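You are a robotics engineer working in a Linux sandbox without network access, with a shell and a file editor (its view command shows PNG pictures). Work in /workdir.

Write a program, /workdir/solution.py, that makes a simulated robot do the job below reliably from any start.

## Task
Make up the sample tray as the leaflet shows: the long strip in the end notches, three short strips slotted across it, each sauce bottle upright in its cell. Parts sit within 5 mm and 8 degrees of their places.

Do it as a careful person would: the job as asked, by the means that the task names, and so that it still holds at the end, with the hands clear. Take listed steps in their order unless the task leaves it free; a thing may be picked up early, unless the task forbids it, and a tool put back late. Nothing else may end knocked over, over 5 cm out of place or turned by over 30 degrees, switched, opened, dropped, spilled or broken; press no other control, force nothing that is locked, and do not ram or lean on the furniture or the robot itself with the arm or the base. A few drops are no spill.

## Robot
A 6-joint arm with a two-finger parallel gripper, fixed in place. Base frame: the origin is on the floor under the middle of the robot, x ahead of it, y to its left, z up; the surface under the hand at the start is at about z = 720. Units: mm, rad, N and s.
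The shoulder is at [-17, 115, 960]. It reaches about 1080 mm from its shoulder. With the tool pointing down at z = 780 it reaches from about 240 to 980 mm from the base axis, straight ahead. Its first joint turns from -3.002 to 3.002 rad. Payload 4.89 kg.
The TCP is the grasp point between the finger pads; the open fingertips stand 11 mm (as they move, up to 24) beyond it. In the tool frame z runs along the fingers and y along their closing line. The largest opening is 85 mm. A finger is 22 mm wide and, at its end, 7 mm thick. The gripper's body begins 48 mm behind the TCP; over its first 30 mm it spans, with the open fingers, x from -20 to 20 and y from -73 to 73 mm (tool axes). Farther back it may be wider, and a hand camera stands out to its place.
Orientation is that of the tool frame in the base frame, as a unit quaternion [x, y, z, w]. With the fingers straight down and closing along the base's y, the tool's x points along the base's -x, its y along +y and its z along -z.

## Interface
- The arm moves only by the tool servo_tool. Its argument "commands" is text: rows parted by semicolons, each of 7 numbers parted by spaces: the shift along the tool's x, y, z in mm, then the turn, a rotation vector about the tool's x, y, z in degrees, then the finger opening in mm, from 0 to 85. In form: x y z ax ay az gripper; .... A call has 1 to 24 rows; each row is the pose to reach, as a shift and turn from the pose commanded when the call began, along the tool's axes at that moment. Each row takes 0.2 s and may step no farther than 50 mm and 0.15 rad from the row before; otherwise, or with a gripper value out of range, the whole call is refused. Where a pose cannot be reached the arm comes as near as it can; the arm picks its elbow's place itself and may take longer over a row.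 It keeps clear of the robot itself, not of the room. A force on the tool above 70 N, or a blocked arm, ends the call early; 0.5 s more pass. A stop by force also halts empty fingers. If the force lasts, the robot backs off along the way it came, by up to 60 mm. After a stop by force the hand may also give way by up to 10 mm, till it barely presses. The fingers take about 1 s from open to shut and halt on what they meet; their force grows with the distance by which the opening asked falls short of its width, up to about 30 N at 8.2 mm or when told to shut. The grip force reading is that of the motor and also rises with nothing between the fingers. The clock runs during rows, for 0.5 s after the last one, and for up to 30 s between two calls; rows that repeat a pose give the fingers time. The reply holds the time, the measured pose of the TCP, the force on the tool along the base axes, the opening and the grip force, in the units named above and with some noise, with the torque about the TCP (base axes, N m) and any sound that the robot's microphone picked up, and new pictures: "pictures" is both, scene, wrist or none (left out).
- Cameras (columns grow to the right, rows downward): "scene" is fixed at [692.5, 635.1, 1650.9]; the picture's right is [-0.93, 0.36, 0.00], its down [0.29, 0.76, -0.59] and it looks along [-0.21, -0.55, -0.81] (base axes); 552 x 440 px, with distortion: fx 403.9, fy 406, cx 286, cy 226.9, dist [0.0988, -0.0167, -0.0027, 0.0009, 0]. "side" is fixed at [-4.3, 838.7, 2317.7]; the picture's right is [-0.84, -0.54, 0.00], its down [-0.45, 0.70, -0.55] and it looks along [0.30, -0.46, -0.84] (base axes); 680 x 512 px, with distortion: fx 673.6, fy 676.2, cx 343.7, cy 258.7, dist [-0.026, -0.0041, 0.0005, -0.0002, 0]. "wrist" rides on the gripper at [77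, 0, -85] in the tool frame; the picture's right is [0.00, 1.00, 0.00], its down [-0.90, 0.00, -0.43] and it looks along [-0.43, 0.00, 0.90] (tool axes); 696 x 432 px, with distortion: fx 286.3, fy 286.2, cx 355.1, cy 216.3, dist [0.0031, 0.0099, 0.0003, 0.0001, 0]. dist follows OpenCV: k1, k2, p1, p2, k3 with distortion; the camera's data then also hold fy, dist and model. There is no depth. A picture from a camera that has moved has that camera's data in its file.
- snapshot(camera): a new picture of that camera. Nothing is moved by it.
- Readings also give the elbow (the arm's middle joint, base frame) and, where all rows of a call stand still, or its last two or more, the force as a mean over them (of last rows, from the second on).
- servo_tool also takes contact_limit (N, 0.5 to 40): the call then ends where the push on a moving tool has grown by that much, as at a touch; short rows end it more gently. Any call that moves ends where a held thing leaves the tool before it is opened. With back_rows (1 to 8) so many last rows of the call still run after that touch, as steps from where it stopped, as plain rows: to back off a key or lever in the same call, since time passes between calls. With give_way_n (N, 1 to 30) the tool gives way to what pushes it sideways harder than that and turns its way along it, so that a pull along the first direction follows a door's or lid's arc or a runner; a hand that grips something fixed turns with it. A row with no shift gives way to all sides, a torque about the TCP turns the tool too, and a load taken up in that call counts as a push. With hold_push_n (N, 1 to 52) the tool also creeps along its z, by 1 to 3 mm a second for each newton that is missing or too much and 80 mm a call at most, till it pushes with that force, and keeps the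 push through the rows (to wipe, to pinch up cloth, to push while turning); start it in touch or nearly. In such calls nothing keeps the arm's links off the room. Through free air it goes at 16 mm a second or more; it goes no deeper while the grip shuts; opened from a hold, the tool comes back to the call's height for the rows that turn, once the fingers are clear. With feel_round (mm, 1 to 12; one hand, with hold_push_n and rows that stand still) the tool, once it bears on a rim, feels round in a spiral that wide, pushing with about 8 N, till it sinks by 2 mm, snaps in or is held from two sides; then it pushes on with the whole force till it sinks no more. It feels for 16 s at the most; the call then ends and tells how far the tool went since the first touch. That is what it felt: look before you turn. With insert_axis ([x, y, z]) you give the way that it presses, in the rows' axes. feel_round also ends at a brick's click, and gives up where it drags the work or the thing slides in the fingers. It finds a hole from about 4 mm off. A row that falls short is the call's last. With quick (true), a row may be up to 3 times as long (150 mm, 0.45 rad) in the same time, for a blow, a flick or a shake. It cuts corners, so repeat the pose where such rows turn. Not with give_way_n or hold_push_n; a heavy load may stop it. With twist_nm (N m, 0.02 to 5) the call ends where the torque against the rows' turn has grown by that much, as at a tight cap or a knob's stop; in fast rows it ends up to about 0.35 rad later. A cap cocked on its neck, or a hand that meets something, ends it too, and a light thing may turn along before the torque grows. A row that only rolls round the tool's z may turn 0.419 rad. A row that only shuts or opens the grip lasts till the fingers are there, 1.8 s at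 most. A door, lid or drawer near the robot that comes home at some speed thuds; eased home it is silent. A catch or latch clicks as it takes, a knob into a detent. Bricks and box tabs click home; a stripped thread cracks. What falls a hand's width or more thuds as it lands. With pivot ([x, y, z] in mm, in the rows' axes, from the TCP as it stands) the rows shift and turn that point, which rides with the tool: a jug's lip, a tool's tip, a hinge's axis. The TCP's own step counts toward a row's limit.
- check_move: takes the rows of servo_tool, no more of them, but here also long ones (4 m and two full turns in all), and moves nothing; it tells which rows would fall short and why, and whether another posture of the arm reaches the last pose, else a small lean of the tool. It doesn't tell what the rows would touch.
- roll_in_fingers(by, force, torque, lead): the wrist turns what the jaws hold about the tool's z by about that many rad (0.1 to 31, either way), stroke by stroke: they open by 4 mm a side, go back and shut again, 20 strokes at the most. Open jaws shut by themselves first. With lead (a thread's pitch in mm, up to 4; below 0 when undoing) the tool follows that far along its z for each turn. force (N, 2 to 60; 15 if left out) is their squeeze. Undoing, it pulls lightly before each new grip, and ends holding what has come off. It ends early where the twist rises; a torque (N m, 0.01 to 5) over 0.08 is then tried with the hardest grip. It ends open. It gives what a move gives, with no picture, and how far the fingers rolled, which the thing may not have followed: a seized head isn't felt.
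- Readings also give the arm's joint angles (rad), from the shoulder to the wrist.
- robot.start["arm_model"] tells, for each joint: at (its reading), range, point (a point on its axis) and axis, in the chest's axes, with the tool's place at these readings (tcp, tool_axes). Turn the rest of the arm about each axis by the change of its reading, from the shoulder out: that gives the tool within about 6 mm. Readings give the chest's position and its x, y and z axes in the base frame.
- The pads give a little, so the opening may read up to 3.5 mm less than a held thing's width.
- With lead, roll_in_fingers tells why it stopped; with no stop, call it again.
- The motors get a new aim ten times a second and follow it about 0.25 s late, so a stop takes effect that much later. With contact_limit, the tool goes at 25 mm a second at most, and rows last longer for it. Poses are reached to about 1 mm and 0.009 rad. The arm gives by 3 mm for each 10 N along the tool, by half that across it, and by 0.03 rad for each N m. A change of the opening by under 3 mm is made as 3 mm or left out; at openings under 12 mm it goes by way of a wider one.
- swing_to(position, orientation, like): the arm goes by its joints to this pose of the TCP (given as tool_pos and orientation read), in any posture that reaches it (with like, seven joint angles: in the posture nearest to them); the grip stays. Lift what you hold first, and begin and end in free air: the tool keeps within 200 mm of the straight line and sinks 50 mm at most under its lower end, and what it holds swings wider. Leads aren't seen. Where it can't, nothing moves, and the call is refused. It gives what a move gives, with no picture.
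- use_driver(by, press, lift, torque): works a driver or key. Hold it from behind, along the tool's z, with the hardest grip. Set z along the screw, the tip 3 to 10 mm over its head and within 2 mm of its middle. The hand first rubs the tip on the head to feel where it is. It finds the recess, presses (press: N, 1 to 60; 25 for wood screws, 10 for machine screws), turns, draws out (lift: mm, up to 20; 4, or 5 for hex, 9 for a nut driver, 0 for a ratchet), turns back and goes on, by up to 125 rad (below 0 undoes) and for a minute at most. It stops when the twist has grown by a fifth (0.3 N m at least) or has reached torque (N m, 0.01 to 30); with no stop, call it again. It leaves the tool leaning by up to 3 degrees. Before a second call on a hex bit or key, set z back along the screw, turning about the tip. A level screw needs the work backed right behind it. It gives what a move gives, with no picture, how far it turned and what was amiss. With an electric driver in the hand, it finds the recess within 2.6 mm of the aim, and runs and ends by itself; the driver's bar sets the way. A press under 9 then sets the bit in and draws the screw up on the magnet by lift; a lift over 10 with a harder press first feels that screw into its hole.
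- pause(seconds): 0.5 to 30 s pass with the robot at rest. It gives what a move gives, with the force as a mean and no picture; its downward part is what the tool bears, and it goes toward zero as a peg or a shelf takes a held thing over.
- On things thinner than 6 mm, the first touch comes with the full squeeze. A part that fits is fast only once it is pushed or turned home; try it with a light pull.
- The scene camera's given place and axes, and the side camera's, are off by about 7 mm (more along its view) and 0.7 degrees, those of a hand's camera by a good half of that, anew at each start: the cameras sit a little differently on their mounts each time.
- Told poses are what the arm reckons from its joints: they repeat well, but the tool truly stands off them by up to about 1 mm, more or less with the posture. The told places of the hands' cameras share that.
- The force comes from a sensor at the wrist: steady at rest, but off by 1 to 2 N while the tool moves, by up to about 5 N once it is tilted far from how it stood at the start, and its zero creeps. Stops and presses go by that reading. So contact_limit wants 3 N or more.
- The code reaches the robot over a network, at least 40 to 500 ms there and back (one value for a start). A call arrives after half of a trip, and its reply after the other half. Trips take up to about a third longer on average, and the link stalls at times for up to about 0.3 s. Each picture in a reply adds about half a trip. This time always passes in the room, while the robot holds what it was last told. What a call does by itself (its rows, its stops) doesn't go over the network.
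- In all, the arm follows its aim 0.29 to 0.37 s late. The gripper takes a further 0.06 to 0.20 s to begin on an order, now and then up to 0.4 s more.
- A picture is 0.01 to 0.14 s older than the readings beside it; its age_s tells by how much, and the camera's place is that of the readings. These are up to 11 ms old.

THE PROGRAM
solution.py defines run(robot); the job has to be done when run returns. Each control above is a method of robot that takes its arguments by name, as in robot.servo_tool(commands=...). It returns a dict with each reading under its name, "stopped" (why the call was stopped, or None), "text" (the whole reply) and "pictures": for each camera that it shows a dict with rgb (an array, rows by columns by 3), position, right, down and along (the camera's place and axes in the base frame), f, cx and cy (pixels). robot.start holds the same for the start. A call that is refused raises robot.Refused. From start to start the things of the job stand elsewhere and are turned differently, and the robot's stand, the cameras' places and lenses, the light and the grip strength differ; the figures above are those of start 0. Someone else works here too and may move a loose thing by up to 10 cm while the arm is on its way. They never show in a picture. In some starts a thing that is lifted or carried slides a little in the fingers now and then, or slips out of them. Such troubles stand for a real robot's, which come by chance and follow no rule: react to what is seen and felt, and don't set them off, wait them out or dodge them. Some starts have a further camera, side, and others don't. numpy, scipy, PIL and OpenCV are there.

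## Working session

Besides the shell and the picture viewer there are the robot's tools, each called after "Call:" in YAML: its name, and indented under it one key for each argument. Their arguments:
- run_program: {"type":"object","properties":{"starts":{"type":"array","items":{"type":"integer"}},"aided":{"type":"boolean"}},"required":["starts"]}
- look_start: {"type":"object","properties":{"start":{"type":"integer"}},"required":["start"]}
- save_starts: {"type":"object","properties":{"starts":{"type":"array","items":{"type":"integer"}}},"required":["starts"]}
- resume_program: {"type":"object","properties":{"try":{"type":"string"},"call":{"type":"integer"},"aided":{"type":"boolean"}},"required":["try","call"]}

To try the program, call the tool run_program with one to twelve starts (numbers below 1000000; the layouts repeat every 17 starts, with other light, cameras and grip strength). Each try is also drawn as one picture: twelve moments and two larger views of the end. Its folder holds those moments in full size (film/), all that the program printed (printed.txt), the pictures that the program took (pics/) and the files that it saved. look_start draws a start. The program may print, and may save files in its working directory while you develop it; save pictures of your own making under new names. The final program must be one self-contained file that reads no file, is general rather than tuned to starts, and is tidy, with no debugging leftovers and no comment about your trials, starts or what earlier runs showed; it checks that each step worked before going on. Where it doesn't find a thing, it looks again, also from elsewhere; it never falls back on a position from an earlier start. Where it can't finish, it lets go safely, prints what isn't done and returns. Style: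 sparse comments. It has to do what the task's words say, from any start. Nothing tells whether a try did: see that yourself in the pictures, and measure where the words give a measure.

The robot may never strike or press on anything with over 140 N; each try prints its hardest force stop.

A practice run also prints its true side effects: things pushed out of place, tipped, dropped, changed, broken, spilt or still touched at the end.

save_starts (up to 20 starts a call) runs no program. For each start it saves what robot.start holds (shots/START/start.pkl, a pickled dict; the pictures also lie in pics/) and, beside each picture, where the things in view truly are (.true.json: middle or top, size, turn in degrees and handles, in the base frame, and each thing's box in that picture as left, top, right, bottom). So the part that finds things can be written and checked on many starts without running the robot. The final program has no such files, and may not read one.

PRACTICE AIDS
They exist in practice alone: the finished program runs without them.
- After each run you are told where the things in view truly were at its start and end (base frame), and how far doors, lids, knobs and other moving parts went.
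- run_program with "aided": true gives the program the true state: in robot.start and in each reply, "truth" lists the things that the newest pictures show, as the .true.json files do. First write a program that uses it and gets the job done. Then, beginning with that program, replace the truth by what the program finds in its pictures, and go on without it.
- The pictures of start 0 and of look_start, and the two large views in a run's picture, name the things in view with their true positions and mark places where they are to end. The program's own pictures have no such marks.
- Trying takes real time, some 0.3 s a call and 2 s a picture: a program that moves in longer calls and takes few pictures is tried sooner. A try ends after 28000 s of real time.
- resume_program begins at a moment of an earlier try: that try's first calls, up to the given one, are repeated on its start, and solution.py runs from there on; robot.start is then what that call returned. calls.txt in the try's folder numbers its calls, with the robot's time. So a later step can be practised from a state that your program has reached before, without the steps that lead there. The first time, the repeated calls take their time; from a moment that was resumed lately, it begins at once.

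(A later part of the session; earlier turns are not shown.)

View /workdir/runs/020_start13/film.png

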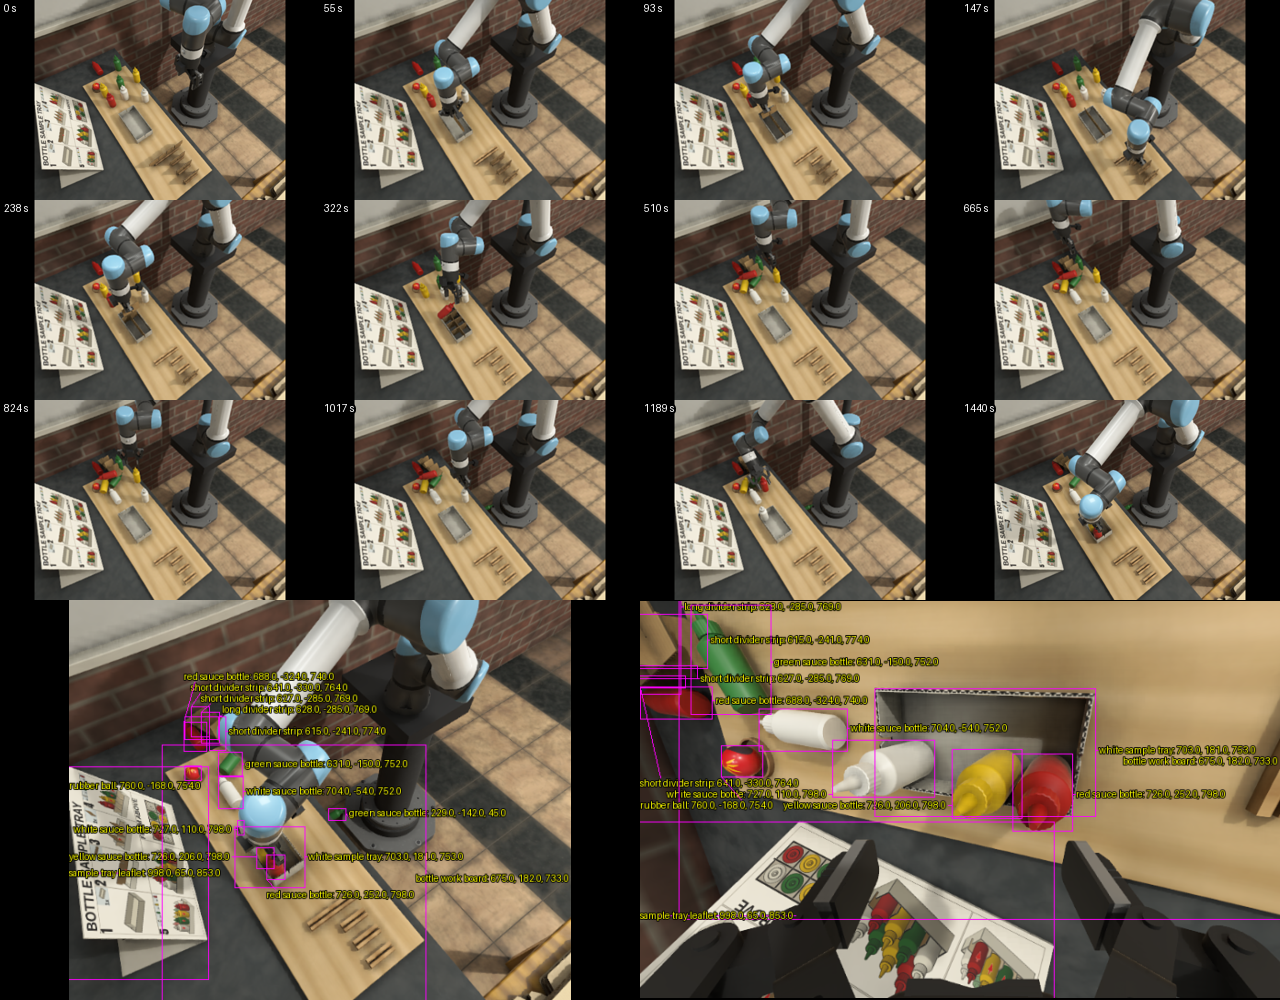

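```bash
cd /workdir; ls; wc -l src/*.py; cat build.sh; cat src/a_geom.py
```

```text
build.sh
cal0.py
calls.py
core.py
dev.py
drop1.py
drop2.py
e1.py
e2.py
ed.py
lg.sh
lg2.sh
lg3.sh
lib0.py
lib1.py
m1.py
m2.py
m3.py
p7.py
pics
runs
shots
solution.py
src
src_v13
src_v14
start0
summ.py
t1.py
t10.py
t11.py
t12.py
t13.py
t14.py
t15.py
t16.py
t17.py
t18.py
t19.py
t2.py
t20.py
t21.py
t22.py
t23.py
t24.py
t25.py
t26.py
t3.py
t4.py
t5.py
t6.py
t7.py
t8.py
t9.py
tail.py
vis0.py
x2.npy
   87 src/a_geom.py
  109 src/b_view.py
  378 src/c_shapes.py
  122 src/d_arm.py
  311 src/e_job.py
  346 src/f_work.py
 1353 total
#!/bin/sh
cd /workdir; cat src/*.py > solution.py; for f in "$@"; do cat $f >> solution.py; done; python -c "import ast;ast.parse(open('solution.py').read())"
"""Make up the sample tray: the long strip, three short strips, then eight sauce bottles."""
from contextlib import suppress
from functools import cache, cached_property
from itertools import product

import cv2
import numpy as np
from scipy.fft import fft2, ifft2, next_fast_len
from scipy.ndimage import gaussian_filter1d
from scipy.spatial.transform import Rotation

X, Y, UP = np.eye(3)
DOWN = np.diag([-1.0, 1.0, -1.0])

BOARD_SIZE, BOARD_THICK, TABLE_EDGE = (300, 840), 12, -175
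TRAY_SIZE, TRAY_HIGH, TRAY_FLOOR = (97, 191), 42, 4
STRIP_HIGH, STRIP_THICK, PITCH = 58, 3, 47
BODY_R, CAP_R, BOTTLE_HIGH = 20.3, 12.8, 124
# The leaflet's rows, back row first, each from left to right.
ROWS = (("red", "yellow", "green", "white"), ("white", "green", "yellow", "red"))


# ---------------------------------------------------------------- geometry

def turn(axis, degrees):
    return Rotation.from_rotvec(np.asarray(axis, float) * np.radians(degrees)).as_matrix()


def pose(p=(0, 0, 0), R=np.eye(3)):
    T = np.eye(4)
    T[:3, :3], T[:3, 3] = R, p
    return T


def twist(x):
    """A pose from three shifts (mm) and a rotation vector (degrees)."""
    return pose(x[:3], cv2.Rodrigues(np.radians(x[3:6]))[0])


def inverse(T):
    return pose(-T[:3, :3].T @ T[:3, 3], T[:3, :3].T)


def apply(T, points):
    return np.asarray(points, float) @ T[:3, :3].T + T[:3, 3]


def shifted(T, by):
    return pose(T[:3, 3] + by, T[:3, :3])


def unit(v):
    return v / np.maximum(np.linalg.norm(v, axis=-1, keepdims=True), 1e-9)


def apart(A, B):
    return np.linalg.norm(A[:3, 3] - B[:3, 3])


def angle(a, b):
    return np.degrees(np.arccos(np.clip(unit(a) @ unit(b), -1, 1)))


def swing(a, b):
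    """The least rotation that takes the direction a to b."""
    return turn(unit(np.cross(a, b)), angle(a, b))


def heading(v):
    return np.degrees(np.arctan2(v[1], v[0]))


def ramp(v, zero, one):
    return np.clip((v - zero) / (one - zero), 0, 1)


def rectangle(wide, long):
    return np.array([[-1, -1], [1, -1], [1, 1], [-1, 1]]) * [wide / 2, long / 2]


def corners(xs, ys, zs):
    return np.array([[x, y, z] for x in xs for y in ys for z in zs], float)


def tip_length(gap):
    """How far the fingertips stand beyond the TCP."""
    return 24 - 13 * (min(max(gap, 0), 85) / 85) ** 2.2
```

```bash
cd /workdir; cat src/b_view.py src/c_shapes.py
```

```text
# ---------------------------------------------------------------- pictures

def steepness(image):
    return cv2.GaussianBlur(np.hypot(cv2.Sobel(image, -1, 1, 0), cv2.Sobel(image, -1, 0, 1)) / 8, (0, 0), 1.2)


class Camera:
    """What is learnt about the wrist camera: its true seat, and how it shows the board's wood."""

    def __init__(self):
        self.seat = np.eye(4)
        self.wood = np.array([5.1, 0.14, 0.3])


class View:
    def __init__(self, picture, camera, tool=None, gap=0, held=None):
        self.rgb = picture["rgb"].astype(np.float32)
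        axes = np.array([picture["right"], picture["down"], picture["along"]], float).T
        self.told = pose(picture["position"], Rotation.from_matrix(axes).as_matrix())
        self.focal = np.array([picture["f"], picture.get("fy", picture["f"])])
        self.centre = np.array([picture["cx"], picture["cy"]])
        self.dist = picture.get("dist", np.zeros(5))
        self.camera, self.tool, self.gap, self.held = camera, tool, gap, held
        self.likeness = {}
        self.depth = np.full(self.rgb.shape[:2], 1e4, np.float32)

    @property
    def pose(self):
        return self.told @ self.camera.seat

    def project(self, points, where=None):
        q = apply(inverse(self.pose if where is None else where), points)
        x, y = np.moveaxis(q[..., :2] / np.maximum(q[..., 2:], 1e-3), -1, 0)
        k1, k2, p1, p2, k3 = self.dist
        r = np.minimum(x * x + y * y, 2.5)
        g = 1 + r * (k1 + r * (k2 + r * k3))
        bent = [x * g + 2 * p1 * x * y + p2 * (r + 2 * x * x), y * g + p1 * (r + 2 * y * y) + 2 * p2 * x * y]
        return np.clip(np.stack(bent, -1) * self.focal + self.centre, -3000, 3000)

    @staticmethod
    def sample(image, pixels):
        pixels = np.asarray(pixels, np.float32)
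        rows = pixels.reshape(-1, pixels.shape[-2], 2)
        return cv2.remap(image, rows, None, cv2.INTER_LINEAR).reshape(pixels.shape[:-1] + image.shape[2:])

    @cached_property
    def clear(self):
        """1 where the picture is not covered by the hand."""
        mask = np.ones(self.rgb.shape[:2], np.uint8)
        if self.tool is not None:
            g, tip = self.gap / 2, tip_length(self.gap)
            pad = corners((-11, 11), (g, g + 8), (tip - 38, tip))
            finger = corners((-14, 14), (g + 1, g + 16), (tip - 50, tip - 22))
            knuckle = np.vstack([corners((-14, 14), (g + 2, g + 26), (tip - 52, tip - 42)),
                                 corners((-17, 17), (10, 66), (-62,))])
            palm = corners((-20, 20), (0, 40), (-62, -56))
            for part in (pad, finger, knuckle, palm):
                for side in (1, -1):
                    pixels = self.project(apply(self.tool, part * [1, side, 1])).astype(np.int32)
                    cv2.fillConvexPoly(mask, cv2.convexHull(pixels), 0)
        mask[[0, -1]] = mask[:, [0, -1]] = 0
        return cv2.erode(mask, np.ones((7, 7), np.uint8)).astype(np.float32)

    def cover(self, points):
        """Notes that known things have their surfaces at these points."""
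        depth = np.full_like(self.depth, 1e4)
        u, v = np.clip(self.project(points).round().astype(int), 0, np.array(depth.shape[::-1]) - 1).T
        np.minimum.at(depth, (v, u), np.linalg.norm(points - self.pose[:3, 3], axis=1))
        self.depth = cv2.erode(depth, np.ones((7, 7), np.uint8))

    def sees(self, points, pixels):
        in_front = np.linalg.norm(points - self.pose[:3, 3], axis=-1) < self.sample(self.depth, pixels) + 9
        return self.sample(self.clear, pixels) * in_front

    @cached_property
    def tones(self):
        """Logarithms of brightness, red over green, and green over blue."""
        r, g, b = cv2.split(np.log(cv2.GaussianBlur(self.rgb, (0, 0), 0.7) + 8))
        return np.dstack([(r + g + b) / 3, r - g, g - b])

    @cached_property
    def grain(self):
        """The structure tensor (xx, xy, yy) of the tones, scaled to nearly 1 on edges and 0 on plain faces."""
        crisp = self.tones - 0.8 * cv2.GaussianBlur(self.tones, (0, 0), 4)
        dx, dy = (cv2.Sobel(crisp, -1, *order) / 8 for order in ((1, 0), (0, 1)))
        tensor = np.dstack([(dx * dx).sum(2), (dx * dy).sum(2), (dy * dy).sum(2)])
        return cv2.GaussianBlur(tensor / (tensor[..., :1] + tensor[..., 2:] + 0.016 ** 2), (0, 0), 1.5)

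    def like(self, stuff):
        """How much each pixel looks like that stuff, from 0 to 1."""
        if stuff not in self.likeness:
            light, red, yellow = cv2.split((self.tones - self.camera.wood).astype(np.float32))
            warm = red + yellow
            brown = ramp(warm, -0.22, -0.1) * ramp(abs(red), 0.4, 0.25) * ramp(yellow, 0.55, 0.4)
            grey = ramp(warm, -0.06, -0.24) * ramp(red, -0.4, -0.28)
            self.likeness[stuff] = {
                "wood": lambda: brown * ramp(light, -0.7, -0.3),
                "card": lambda: brown * ramp(light, -0.15, -0.4),
                "brown": lambda: brown,
                "cut": lambda: ramp(steepness(light), 0.015, 0.06) * cv2.dilate(self.like("card"), None),
                "tray": lambda: np.maximum(grey, ramp(light, -0.6, -0.9)),
                "white": lambda: grey * ramp(light, -0.7, -0.45),
                "red": lambda: ramp(red, 0.3, 0.55),
                "green": lambda: ramp(red, -0.27, -0.47),
                "yellow": lambda: ramp(yellow, 0.35, 0.6) * ramp(abs(red), 0.4, 0.25),
            }[stuff]()
        return self.likeness[stuff]


# ---------------------------------------------------------------- shapes

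class Prism:
    """A polygon in x and y, drawn out along z."""

    def __init__(self, polygon, low, high, stuff, tones, step):
        self.polygon, self.low, self.high = np.array(polygon, float), low, high
        self.stuff, self.tones = stuff, np.array(tones)
        points, tangents = [], []
        for a, b in zip(self.polygon, np.roll(self.polygon, -1, 0)):
            n = int(np.linalg.norm(b - a) / step + 0.3)
            points += [a + (b - a) * (k + 0.5) / n for k in range(n)]
            tangents += [unit(b - a)] * n
        self.points, self.tangents = (np.pad(v, ((0, 0), (0, 1))) for v in (points, tangents))

    def outline(self, eye):
        """Points on the silhouette seen from eye, and its outward normals there."""
        out = np.cross(self.tangents, UP)
        side_seen = ((eye - self.points) * out).sum(1) > 0
        points, normals = [], []
        for z, sign in ((self.low, -1), (self.high, 1)):
            on = side_seen != ((eye[2] - z) * sign > 0)
            p = self.points[on] + z * UP
            n = unit(np.cross(p - eye, self.tangents[on]))
            points.append(p)
            normals.append(n * np.sign((n * (out[on] + sign * UP)).sum(1))[:, None])
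        return np.vstack(points), np.vstack(normals)

    def distance(self, points):
        x, y = abs(self.polygon).max(0)
        q = abs(points - (self.low + self.high) / 2 * UP) - [x, y, (self.high - self.low) / 2]
        return np.linalg.norm(np.maximum(q, 0), axis=-1) + np.minimum(q.max(-1), 0)


class Tray(Prism):
    def distance(self, points):
        hollow = np.minimum((self.polygon.max(0) - 2 - abs(points[..., :2])).min(-1), points[..., 2] - TRAY_FLOOR)
        return np.maximum(super().distance(points), hollow)


class Bottle:
    """The origin is the middle of its foot, and z runs to the nozzle."""
    PARTS = (((17.3, 0), (BODY_R, 4), (BODY_R, 74), (11, 85)), ((CAP_R, 86), (CAP_R, 100)), ((6, 100), (1.9, BOTTLE_HIGH)))
    RADII, HEIGHTS = np.vstack(PARTS).T
    SIDE = np.c_[np.r_[HEIGHTS, HEIGHTS[::-1]] - BOTTLE_HIGH / 2, np.r_[RADII, -RADII[::-1]]]
    tones = np.array([0.7, 1, 1])

    def __init__(self, colour):
        self.stuff = colour

    def outline(self, eye):
        points, normals = [], []
        bearing, away = np.arctan2(eye[1], eye[0]), max(np.hypot(*eye[:2]), 1e-6)

        def radial(phi):
            return np.stack([np.cos(phi), np.sin(phi), 0 * phi], -1)

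        for part in map(np.array, self.PARTS):
            faces = np.vstack([[0, -1], unit(np.diff(part, axis=0))[:, ::-1] * [1, -1], [0, 1]])
            for a, b, (nr, nz) in zip(part, part[1:], faces[1:]):
                n = int(np.linalg.norm(b - a) / 4)
                r, z = (a + (b - a) * (np.arange(n)[:, None] + 0.5) / n).T
                c = (nr * r + nz * (z - eye[2])) / (nr * away)
                r, z, c = r[abs(c) < 1], z[abs(c) < 1], c[abs(c) < 1]
                for sign in (1, -1):
                    out = radial(bearing + sign * np.arccos(c))
                    points.append(out * r[:, None] + z[:, None] * UP)
                    normals.append(out * nr + nz * UP)
            for (r, z), below, above in zip(part, faces, faces[1:]):
                out = radial(np.linspace(0, 2 * np.pi, int(r * 1.5) + 6, endpoint=False))
                p = out * r + z * UP
                n1, n2 = (out * nr + nz * UP for nr, nz in (below, above))
                on = ((eye - p) * n1).sum(1) * ((eye - p) * n2).sum(1) < 0
                n = unit(np.cross(p - eye, np.cross(UP, out)))
                points.append(p[on])
                normals.append((n * np.sign((n * (n1 + n2)).sum(1))[:, None])[on])
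        points, normals = np.vstack(points), np.vstack(normals)
        rays = (points + 2 * normals)[:, None] + np.arange(-120, 121, 4)[:, None] * unit(points - eye)[:, None]
        free = (self.distance(rays) > 0).all(1)
        return points[free], normals[free]

    def distance(self, points):
        z = points[..., 2]
        side = np.hypot(points[..., 0], points[..., 1]) - np.interp(z, self.HEIGHTS, self.RADII)
        end = np.maximum(-z, z - BOTTLE_HIGH)
        return np.where(end > 0, np.hypot(end, np.maximum(side, 0)), side)


def strip_shape(half_outline):
    """The origin is the strip's middle; x runs along it and y to its top edge."""
    half = np.array(half_outline, float) - [0, STRIP_HIGH / 2]
    shape = Prism(np.vstack([half, half[::-1] * [-1, 1]]), -STRIP_THICK / 2, STRIP_THICK / 2, "card", (1, 0.7, 0.7), 4)
    shape.length = 2 * half[:, 0].max()
    x, y, _ = shape.points.T
    sides = np.array([x < 9 - shape.length / 2, x > shape.length / 2 - 9, y < -28.9, y > 28.9])
    sides = np.vstack([sides, ~sides.any(0)])
    shape.sides = sides / sides.sum(1)[:, None]
    face = corners(np.linspace(-1, 1, int(shape.length / 10)) * (shape.length / 2 - 12), np.linspace(-20, 20, 4), [0])
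    shape.face = face[np.linalg.norm(face[:, None] - shape.points, axis=2).min(1) > 6]
    return shape


BOARD = Prism(rectangle(*BOARD_SIZE), -BOARD_THICK, 0, "wood", (1, 1, 1), 15)
TRAY = Tray(rectangle(*TRAY_SIZE), 0, TRAY_HIGH, "tray", (0, 2.5, 2.5), 5)
LONG = strip_shape([(91.5, 0), (91.5, 20), (99.5, 20), (99.5, 58), (49, 58), (49, 29), (45, 29), (45, 58), (2, 58), (2, 29)])
SHORT = strip_shape([(2, 29), (2, 0), (44.5, 0), (44.5, 58)])
BOTTLES = {colour: Bottle(colour) for colour in ROWS[0]}
ON_EDGE, ON_SIDE = turn(X, 90), turn(Y, 90)
UNSEEN = 0.4


@cache
def skin(shape):
    points = np.mgrid[-100:101:4, -100:101:4, 0:125:4].reshape(3, -1).T
    return points[abs(shape.distance(points)) <= 2]


class Thing:
    def __init__(self, shape, T, support=1.0):
        self.shape, self.pose, self.support = shape, T, support

    @property
    def is_bottle(self):
        return isinstance(self.shape, Bottle)

    @property
    def name(self):
        return f"{self.shape.stuff} bottle" if self.is_bottle else "long strip" if self.shape is LONG else "short strip"

    @property
    def top(self):
        return self.pose[:3, 2 if self.is_bottle else 1]

    @property
    def upright(self):
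        return self.top[2] > 0.97

    @property
    def middle(self):
        return apply(self.pose, self.is_bottle * BOTTLE_HIGH / 2 * UP)

    def moved(self, T):
        return Thing(self.shape, T @ self.pose, self.support)

    def distance(self, points):
        return self.shape.distance(apply(inverse(self.pose), points))

    def skin(self):
        return apply(self.pose, skin(self.shape))

    def spheres(self):
        if self.is_bottle:
            heights = np.array([20, 34, 48, 62, 92, 108, 122])
            return np.c_[apply(self.pose, np.outer(heights, UP)), np.interp(heights, Bottle.HEIGHTS, Bottle.RADII)]
        half = self.shape.length / 2 - 1
        points = corners(np.linspace(-half, half, int(half / 7)), np.linspace(-28, 28, 5), [0])
        return np.c_[apply(self.pose, points), np.ones(len(points))]

    def overlaps(self, other):
        if self.is_bottle or other.is_bottle:
            bottle, rest = (self, other) if self.is_bottle else (other, self)
            spheres = bottle.spheres()
            return (rest.distance(spheres[:, :3]) - spheres[:, 3]).min() < -9
        return np.mean(other.distance(self.spheres()[:, :3]) < 6) > 0.3


# ---------------------------------------------------------------- finding things

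def in_sight(points, eye, things):
    rays = points[:, None] + np.arange(3, 170, 3)[:, None] * unit(eye - points)[:, None]
    free = np.ones(len(points), bool)
    for thing in things:
        free &= (thing.distance(rays) > 0.6).all(1)
    return free


def edges(view, shape, T, reach, among=()):
    """Looks for the shape's outline within reach (mm) of where the pose T puts it."""
    eye = view.pose[:3, 3]
    points, normals = shape.outline(apply(inverse(T), eye))
    points, normals = apply(T, points), normals @ T[:3, :3].T
    seen = view.sample(view.clear, view.project(np.vstack([points, eye])))[:-1] > 0.9
    if view.held and view.held.shape is not shape:
        among = [*among, view.held]
    seen[seen] = in_sight((points + 1.5 * normals)[seen], eye, among) & in_sight((points - normals)[seen], eye, among)
    points, normals = points[seen], normals[seen]
    if not len(points):
        return points, normals, *np.zeros((3, 0))
    at = view.project(points)
    pixel = 1 / np.linalg.norm(view.project(points + normals) - at, axis=1)
    span = np.maximum(reach / pixel, 2)
    steps = np.arange(-np.ceil(span.max()) - 4, np.ceil(span.max()) + 4.1, 0.5)
    across = unit(view.project(points + normals) - at)
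    line = at[:, None] + steps[:, None] * across[:, None]
    along = across[:, None, ::-1] * [1, -1]
    rgb = np.mean([view.sample(view.rgb, line + k * along) for k in (-1.5, -0.5, 0.5, 1.5)], 0)
    change = gaussian_filter1d(rgb, 2, axis=1, order=1) @ [[1 / 3, 1, 0], [1 / 3, -1, 1], [1 / 3, 0, -1]]
    slope = 2 * np.linalg.norm(change * shape.tones, axis=2)
    like = view.sample(view.like(shape.stuff), line)
    score = np.sqrt(slope / (rgb.mean(2) + 20)) * (0.15 + np.roll(like, 4, 1)) * (1 - 0.7 * np.roll(like, -5, 1))
    score *= (slope >= np.roll(slope, 1, 1)) & (slope >= np.roll(slope, -1, 1)) & (abs(steps) <= span[:, None])
    score *= view.sample(view.clear, line) * (1 - 0.4 * (steps / span[:, None]) ** 2)
    i, k = np.arange(len(points)), np.clip(score.argmax(1), 1, len(steps) - 2)
    a, b, c = slope[i, k - 1], slope[i, k], slope[i, k + 1]
    offset = steps[k] + 0.25 * np.clip((a - c) / np.minimum(a - 2 * b + c, -1e-9), -1, 1)
    return points, normals, offset * pixel, pixel, ramp(score[i, k], 0.05, 0.15)


def fit(views, shape, T, freedom, reaches=(8, 4, 2, 1.5), among=(), about=None, calibrate=False):
    """Moves the pose T till the outline lies on the pictures' edges.

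    freedom says how far it may shift (mm) and turn (degrees) in the frame about (else on the base's axes).
    Returns the pose and the share of the visible outline that the pictures bear out.
    """
    about = pose(T[:3, 3]) if about is None else about
    axes = about[:3, :3]
    camera = views[0].camera
    prior = 1 / np.r_[np.maximum(freedom, 1e-4), (4, 4, 4, 0.4, 0.4, 0.4) if calibrate else [1e-4] * 6, 0.5] ** 2
    x = np.zeros(13)
    support = 0
    for reach in reaches:
        rows, found = [], [edges(view, shape, T, reach, among) for view in views]
        for view, (p, n, _, pixel, _) in zip(views, found):
            V = view.pose
            rows.append(np.c_[n @ axes, np.radians(np.cross(p - about[:3, 3], n)) @ axes,
                              -n @ V[:3, :3], -np.radians(np.cross(p - V[:3, 3], n)) @ V[:3, :3], pixel])
        J = np.vstack(rows)
        offset, pixel, strength = (np.concatenate([f[k] for f in found]) for k in (2, 3, 4))
        if strength.sum() < 8:
            return T, 0
        noise, step = 0.5 * pixel + 0.2, np.r_[np.zeros(12), x[12]]
        x[12] = 0
        for slack in (1, 1, 0.5, 0.5, 0.25, 0.25, 0.15, 0.15):
            miss = offset - J @ step
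            weight = strength / noise ** 2 / (1 + (miss / np.maximum(slack * reach, 1.5 * noise)) ** 2) ** 2
            step = np.linalg.solve(J.T * weight @ J + np.diag(prior), J.T * weight @ offset - prior * x)
        x += step
        T = about @ twist(step) @ inverse(about) @ T
        about = about @ pose(step[:3])
        if calibrate:
            camera.seat = camera.seat @ twist(step[6:])
        support = np.sum(strength * (abs(offset - J @ step) < 2 * noise)) / max(len(offset), 20)
    return T, support


def search(views, stuff, frame, area, slices, yaws=(0,), count=1, cell=2.5, rim=6, spacing=(22, 22)):
    """Where in the frame's area the pictures agree on a body of that stuff with these level slices."""
    xs, ys = (np.arange(low, high, cell) for low, high in area)
    grid = np.stack(np.meshgrid(xs, ys, [0]), -1)[:, :, 0]
    maps = []
    for z, _ in slices:
        total, seen = 0, 0
        for view in views:
            pixels = view.project(apply(frame, grid + z * UP))
            clear = view.sample(view.clear, pixels)
            total, seen = total + clear * view.sample(view.like(stuff), pixels), seen + clear
        maps.append((total / np.maximum(seen, 1)) ** 2)
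    scores = np.zeros((len(yaws), len(ys), len(xs)), np.float32)
    for score, yaw in zip(scores, yaws):
        for image, (_, polygon) in zip(maps, slices):
            half = int((np.linalg.norm(polygon, axis=1).max() + rim) / cell) + 2
            inside = np.zeros((2 * half + 1,) * 2, np.uint8)
            cv2.fillPoly(inside, [np.round((polygon @ turn(UP, yaw)[:2, :2].T / cell + half) * 16).astype(np.int32)], 1, shift=4)
            out = cv2.distanceTransform(1 - inside, cv2.DIST_L2, 3) * cell
            ring = (out > cell) & (out <= rim + cell)
            kernel = inside / inside.sum() - ring / ring.sum()
            score += cv2.filter2D(image, -1, kernel.astype(np.float32), borderType=cv2.BORDER_CONSTANT) / len(slices)
    best = scores.max(0)
    results = []
    for _ in range(count):
        j, i = np.unravel_index(best.argmax(), best.shape)
        if best[j, i] < 0.15:
            break
        yaw = yaws[scores[:, j, i].argmax()]
        results.append((frame @ pose((xs[i], ys[j], 0), turn(UP, yaw)), best[j, i]))
        best[(abs((grid - grid[j, i]) @ turn(UP, yaw))[..., :2] < spacing).all(2)] = 0
    return results


@cache
def stencils(shape, half=110, cell=2.5):
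    """A grid in a plane, the part of it that is searched, and the spectra of the strip's outline and face at many turns."""
    size = next_fast_len(int((2 * half + shape.length) / cell) + 8)
    xs = cell * (np.arange(size) - size // 2)
    grid = np.stack(np.meshgrid(xs, xs, [0]), -1)[:, :, 0]
    turns = [turn(UP, yaw) for yaw in range(0, 360, 5 if shape is LONG else 10)]
    kernels = np.zeros((2, len(turns), size, size), np.complex64)
    for R, outline, face in zip(turns, *kernels):
        directions = (shape.tangents @ R.T @ [1, 1j, 0]) ** 2
        for kernel, points, values in ((outline, shape.points, -directions.conj()), (face, shape.face, 0.5)):
            i, j, _ = np.round(-points @ R.T / cell).astype(int).T
            np.add.at(kernel, (j, i), values / len(points))
    return grid, (abs(grid) <= half).all(2), turns, fft2(kernels)


def search_planes(views, shape, planes):
    """Poses in these planes at which the strip's outline meets edges in the pictures, the best first."""
    grid, inside, turns, kernels = stencils(shape)
    results = []
    for plane in planes:
        points = apply(plane, grid)
        lines, plain, seen = np.zeros((3, *inside.shape), np.complex64)
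        for view in views:
            if unit(view.pose[:3, 3] - plane[:3, 3]) @ plane[:3, 2] < 0.25:
                continue
            pixels = view.project(points)
            weight = view.sees(points, pixels) * facing(view.pose[:3, 3] - points, plane[:3, 2])
            (uy, vy), (ux, vx) = (np.moveaxis(np.gradient(pixels, axis=a), -1, 0) for a in (0, 1))
            xx, xy, yy = np.moveaxis(view.sample(view.grain, pixels), -1, 0)
            u, v = ux + 1j * uy, vx + 1j * vy
            trace = xx * abs(u) ** 2 + 2 * xy * (u * v.conj()).real + yy * abs(v) ** 2
            lines += weight * (xx + yy) * (xx * u * u + 2 * xy * u * v + yy * v * v) / (trace + 1e-9)
            plain += weight * (view.sample(view.like("brown"), pixels) - 1 - xx - yy)
            seen += weight
        plain -= UNSEEN / 2 * ramp(seen.real, 0.5, 0)
        maps = fft2(np.array([lines, plain]) / np.maximum(seen.real, 0.5))
        scores = ifft2(maps[0] * kernels[0] + maps[1] * kernels[1]).real
        best = np.where(inside, scores.max(0), -1)
        for _ in range(4):
            j, i = np.unravel_index(best.argmax(), best.shape)
            if best[j, i] > 0:
                results.append((plane @ pose(grid[j, i], turns[scores[:, j, i].argmax()]), best[j, i]))
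            best[np.linalg.norm(grid - grid[j, i], axis=2) < 40] = -1
    return [T for T, _ in sorted(results, key=lambda r: -r[1])]


def facing(sight, normal):
    """How much a look along sight tells about a flat face."""
    return np.minimum(abs((sight * normal).sum(-1)) * 450 / (sight ** 2).sum(-1), 1) ** 3


def match(views, shape, poses):
    """How well the pictures show the strip at each pose: an edge along every side, and a plain brown face."""
    n = len(shape.points)
    points = np.vstack([shape.points, shape.points + shape.tangents, shape.face]) @ poses[:, :3, :3].transpose(0, 2, 1) + poses[:, None, :3, 3]
    total, seen = 0, 0
    for view in views:
        pixels = view.project(points)
        dx, dy = np.moveaxis(unit(pixels[:, n:2 * n] - pixels[:, :n]), -1, 0)
        pixels = pixels[:, n:]
        xx, xy, yy = np.moveaxis(view.sample(view.grain, pixels), -1, 0)
        lines = (xx - yy)[:, :n] * (dy * dy - dx * dx) - 4 * xy[:, :n] * dx * dy
        plain = (view.sample(view.like("brown"), pixels) - 1 - xx - yy)[:, n:]
        weight = view.sees(points[:, n:], pixels) * facing(view.pose[:3, 3] - poses[:, :3, 3], poses[:, :3, 2])[:, None]
        total, seen = total + weight * np.c_[lines, plain], seen + weight
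    values = total / np.maximum(seen, 0.5)
    sides = values[:, :n] @ shape.sides.T
    return 0.65 * sides.mean(1) + 0.35 * sides.min(1) + 0.5 * (values - UNSEEN * ramp(seen, 0.5, 0))[:, n:].mean(1)


def climb(views, shape, T, spread, rounds=12):
    """Improves a strip's pose by random steps in its own frame. Returns the pose and its match."""
    chance, spread = np.random.default_rng(0), np.array(spread, float)
    for _ in range(rounds):
        steps = chance.normal(size=(60, 6)) * spread
        best = steps[np.argsort(-match(views, shape, np.array([T @ twist(step) for step in steps])))[:8]]
        T, spread = T @ twist(best.mean(0)), 0.5 * spread + 0.4 * best.std(0)
    return T, match(views, shape, T[None])[0]


def tumbled(views, shape, middle, count=5):
    """Poses of a bottle near that point, lying any way, at which its colour fills its outline."""
    chance = np.random.default_rng(0)
    axes = unit(chance.normal(size=(6000, 3)))
    feet = middle + chance.uniform(-35, 35, axes.shape) - BOTTLE_HIGH / 2 * axes
    heights = np.array([8, 25, 42, 59, 74, 93, 108])[:, None]
    spine, score = feet[:, None] + heights * axes[:, None], 0
    for view in views:
        side = unit(np.cross(spine - view.pose[:3, 3], axes[:, None])) * np.interp(heights, Bottle.HEIGHTS, Bottle.RADII)
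        for out, weight in ((0, 0.4), (0.7, 0.3), (-0.7, 0.3), (1.5, -0.25), (-1.5, -0.25)):
            score += weight * view.sample(view.like(shape.stuff), view.project(spine + out * side)).mean(1)
    return [pose(feet[k], swing(UP, axes[k])) for k in np.argsort(-score)[:count]]


def circle(r):
    return r * np.array([[np.cos(a), np.sin(a)] for a in np.arange(0, 6.2, 0.39)])
```

```bash
cd /workdir; cat src/d_arm.py
```

```text
# ---------------------------------------------------------------- the arm

class Setback(Exception):
    """A step did not work; the job looks again and retries."""


def hand_spheres(gap):
    """The hand and its camera as spheres (x, y, z, radius) in the tool frame."""
    g, tip = gap / 2, tip_length(gap)
    finger = [[x, g + 3.5, tip - z, 3.5] for x in (-8, 0, 8) for z in (3.5, 11, 19, 27, 35)]
    finger += [[x, g + 9.5, tip - z, 3.5] for x in (-5, 5) for z in (10, 18)]
    finger += [[x, g + 10, tip - z, 7] for x in (-7, 7) for z in (28, 38, 48)] + [[0, g / 2 + 36, -58, 17]]
    body = [[0, 0, -z, 40] for z in (88, 125, 165, 205)] + [[77, 0, -95, 24], [45, 0, -115, 24]]
    return np.vstack([finger, np.array(finger) * [1, -1, 1, 1], body])


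class Arm:
    def __init__(self, robot):
        self.robot, self.camera, self.opening = robot, Camera(), 85
        self.held = None
        self.read(robot.start)
        self.aim = self.tool
        model = robot.start["arm_model"]
        points, axes = np.array(model["point"]), np.array(model["axis"])
        self.shoulder = points[0] + robot.start["chest position"]
        self.offset = (points[5] - points[0]) @ axes[1]
        self.upper, self.fore = (np.linalg.norm(np.cross(points[b] - points[a], axes[1])) for a, b in ((1, 3), (3, 4)))
        self.most_pitch = np.degrees(model["range"][4][1])
        self.wrist_length = abs((points[6] - points[5]) @ axes[5])
        self.hand_length = abs((model["tcp"] - points[5]) @ axes[6])

    def read(self, reply):
        self.reply, self.gap = reply, reply["finger_gap"]
        self.tool = pose(reply["tool_pos"], Rotation.from_quat(reply["orientation"]).as_matrix())

    def posture(self, T):
        """The middles of the three wrist joints and the last joint's angle, with the tool at T."""
        wrist = T[:3, 3] - self.hand_length * T[:3, 2]
        out = wrist - self.shoulder
        across = turn(UP, heading(out) - np.degrees(np.arcsin(min(self.offset / np.hypot(*out[:2]), 1)))) @ Y
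        back = unit(np.cross(across, T[:3, 2]))
        middle = wrist + self.wrist_length * back
        return np.array([wrist, middle, middle - self.offset * across]), heading(back @ T[:3, :2])

    def spheres(self, T, gap):
        hand = hand_spheres(gap)
        return np.vstack([np.c_[self.posture(T)[0], [72] * 3], np.c_[apply(T, hand[:, :3]), hand[:, 3]]])

    def reaches(self, T):
        joints, roll = self.posture(T)
        stretch, back, across = joints[2] - self.shoulder, joints[1] - joints[0], unit(joints[1] - joints[2])
        length, out = np.linalg.norm(stretch), np.cross(across, UP)
        if not 260 < length < self.upper + self.fore - 6 or abs(roll) > 165 or abs(across @ T[:3, 2]) > 0.92:
            return False
        bend = np.degrees(np.arccos((self.fore ** 2 + length ** 2 - self.upper ** 2) / (2 * self.fore * length)))
        return angle(stretch, UP) + bend + heading((-back @ out, -back[2])) < self.most_pitch - 3

    def move(self, goal=None, opening=None, step=40, touch=None, push=None, look=False):
        """Goes straight to the goal. With touch (N) it ends at a contact and says so; with push (N) it keeps one."""
        goal = self.aim if goal is None else goal
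        self.opening = self.opening if opening is None else opening
        while True:
            way = inverse(self.aim) @ goal
            way = np.r_[way[:3, 3], Rotation.from_matrix(way[:3, :3]).as_rotvec(degrees=True)]
            count = int(max(np.linalg.norm(way[:3]) / step, np.linalg.norm(way[3:]) / min(7, step / 4))) + 1
            shares = np.arange(1, min(count, 24) + 1) / count
            rows = "; ".join(" ".join(f"{v:.3f}" for v in (*way * share, self.opening)) for share in shares)
            options = {"contact_limit": touch} if touch else {"hold_push_n": push} if push else {}
            if look and count <= 24:
                options["pictures"] = "wrist"
            self.read(self.robot.servo_tool(commands=rows, **options))
            stopped = self.reply["stopped"] or ""
            if "row's line" in stopped:
                done = apply(inverse(self.aim), self.tool[:3, 3]) @ way[:3] / max(way[:3] @ way[:3], 1e-6)
                self.aim = self.aim @ twist(way * np.clip(done, 0, 1))
                return True
            self.aim = self.tool if push else self.aim @ twist(way * shares[-1])
            if stopped or "out of reach" in self.reply["text"]:
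                self.aim = self.tool
                raise Setback(stopped or "out of reach")
            if count <= 24:
                return False

    def shift(self, by, **options):
        return self.move(shifted(self.aim, by), **options)

    def holds(self):
        lost = "left the tool" in (self.reply.get("stopped") or "") or self.reply["grip_force"] < 1.5
        return self.held is not None and not lost and self.gap > (3 if self.held.is_bottle else 1.2)

    def depth(self, T):
        """How far the hand and its load reach below the TCP."""
        spheres = np.vstack([hand_spheres(min(self.gap, 60))] + ([self.held.spheres()] if self.held else []))
        return (spheres[:, 3] - spheres[:, :3] @ T[2, :3]).max()

    def lifted(self, T, level):
        """The pose raised to that level, and drawn in where the arm would not reach so far."""
        T = shifted(T, max(level - T[2, 3], 0) * UP)
        inward = unit((self.shoulder - T[:3, 3]) * [1, 1, 0])
        return next(filter(self.reaches, (shifted(T, by * inward) for by in range(0, 80, 10))), T)

    def travel(self, goal, height, opening=None, look=False):
        """Goes to the goal, crossing with the hand and its load above that height."""
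        step = 28 if self.held else 45
        level = height + max(self.depth(self.aim), self.depth(goal))
        if self.aim[2, 3] < level - 2:
            self.move(self.lifted(self.aim, level), step=step)
        over = self.lifted(goal, level)
        if abs(self.posture(over)[1] - self.posture(self.aim)[1]) > 160:
            middle = (over[:3, 3] + self.aim[:3, 3]) / 2
            self.move(pose(middle, turn(UP, heading(middle)) @ DOWN), opening, step)
        if apart(over, goal) > 2:
            self.move(over, opening, step)
        self.move(goal, opening, step, look=look)
        return self.view() if look else None

    def view(self):
        if "wrist" not in (self.reply.get("pictures") or {}):
            self.move(look=True)
        return View(self.reply["pictures"]["wrist"], self.camera, self.tool, self.gap, self.held and self.held.moved(self.tool))
```

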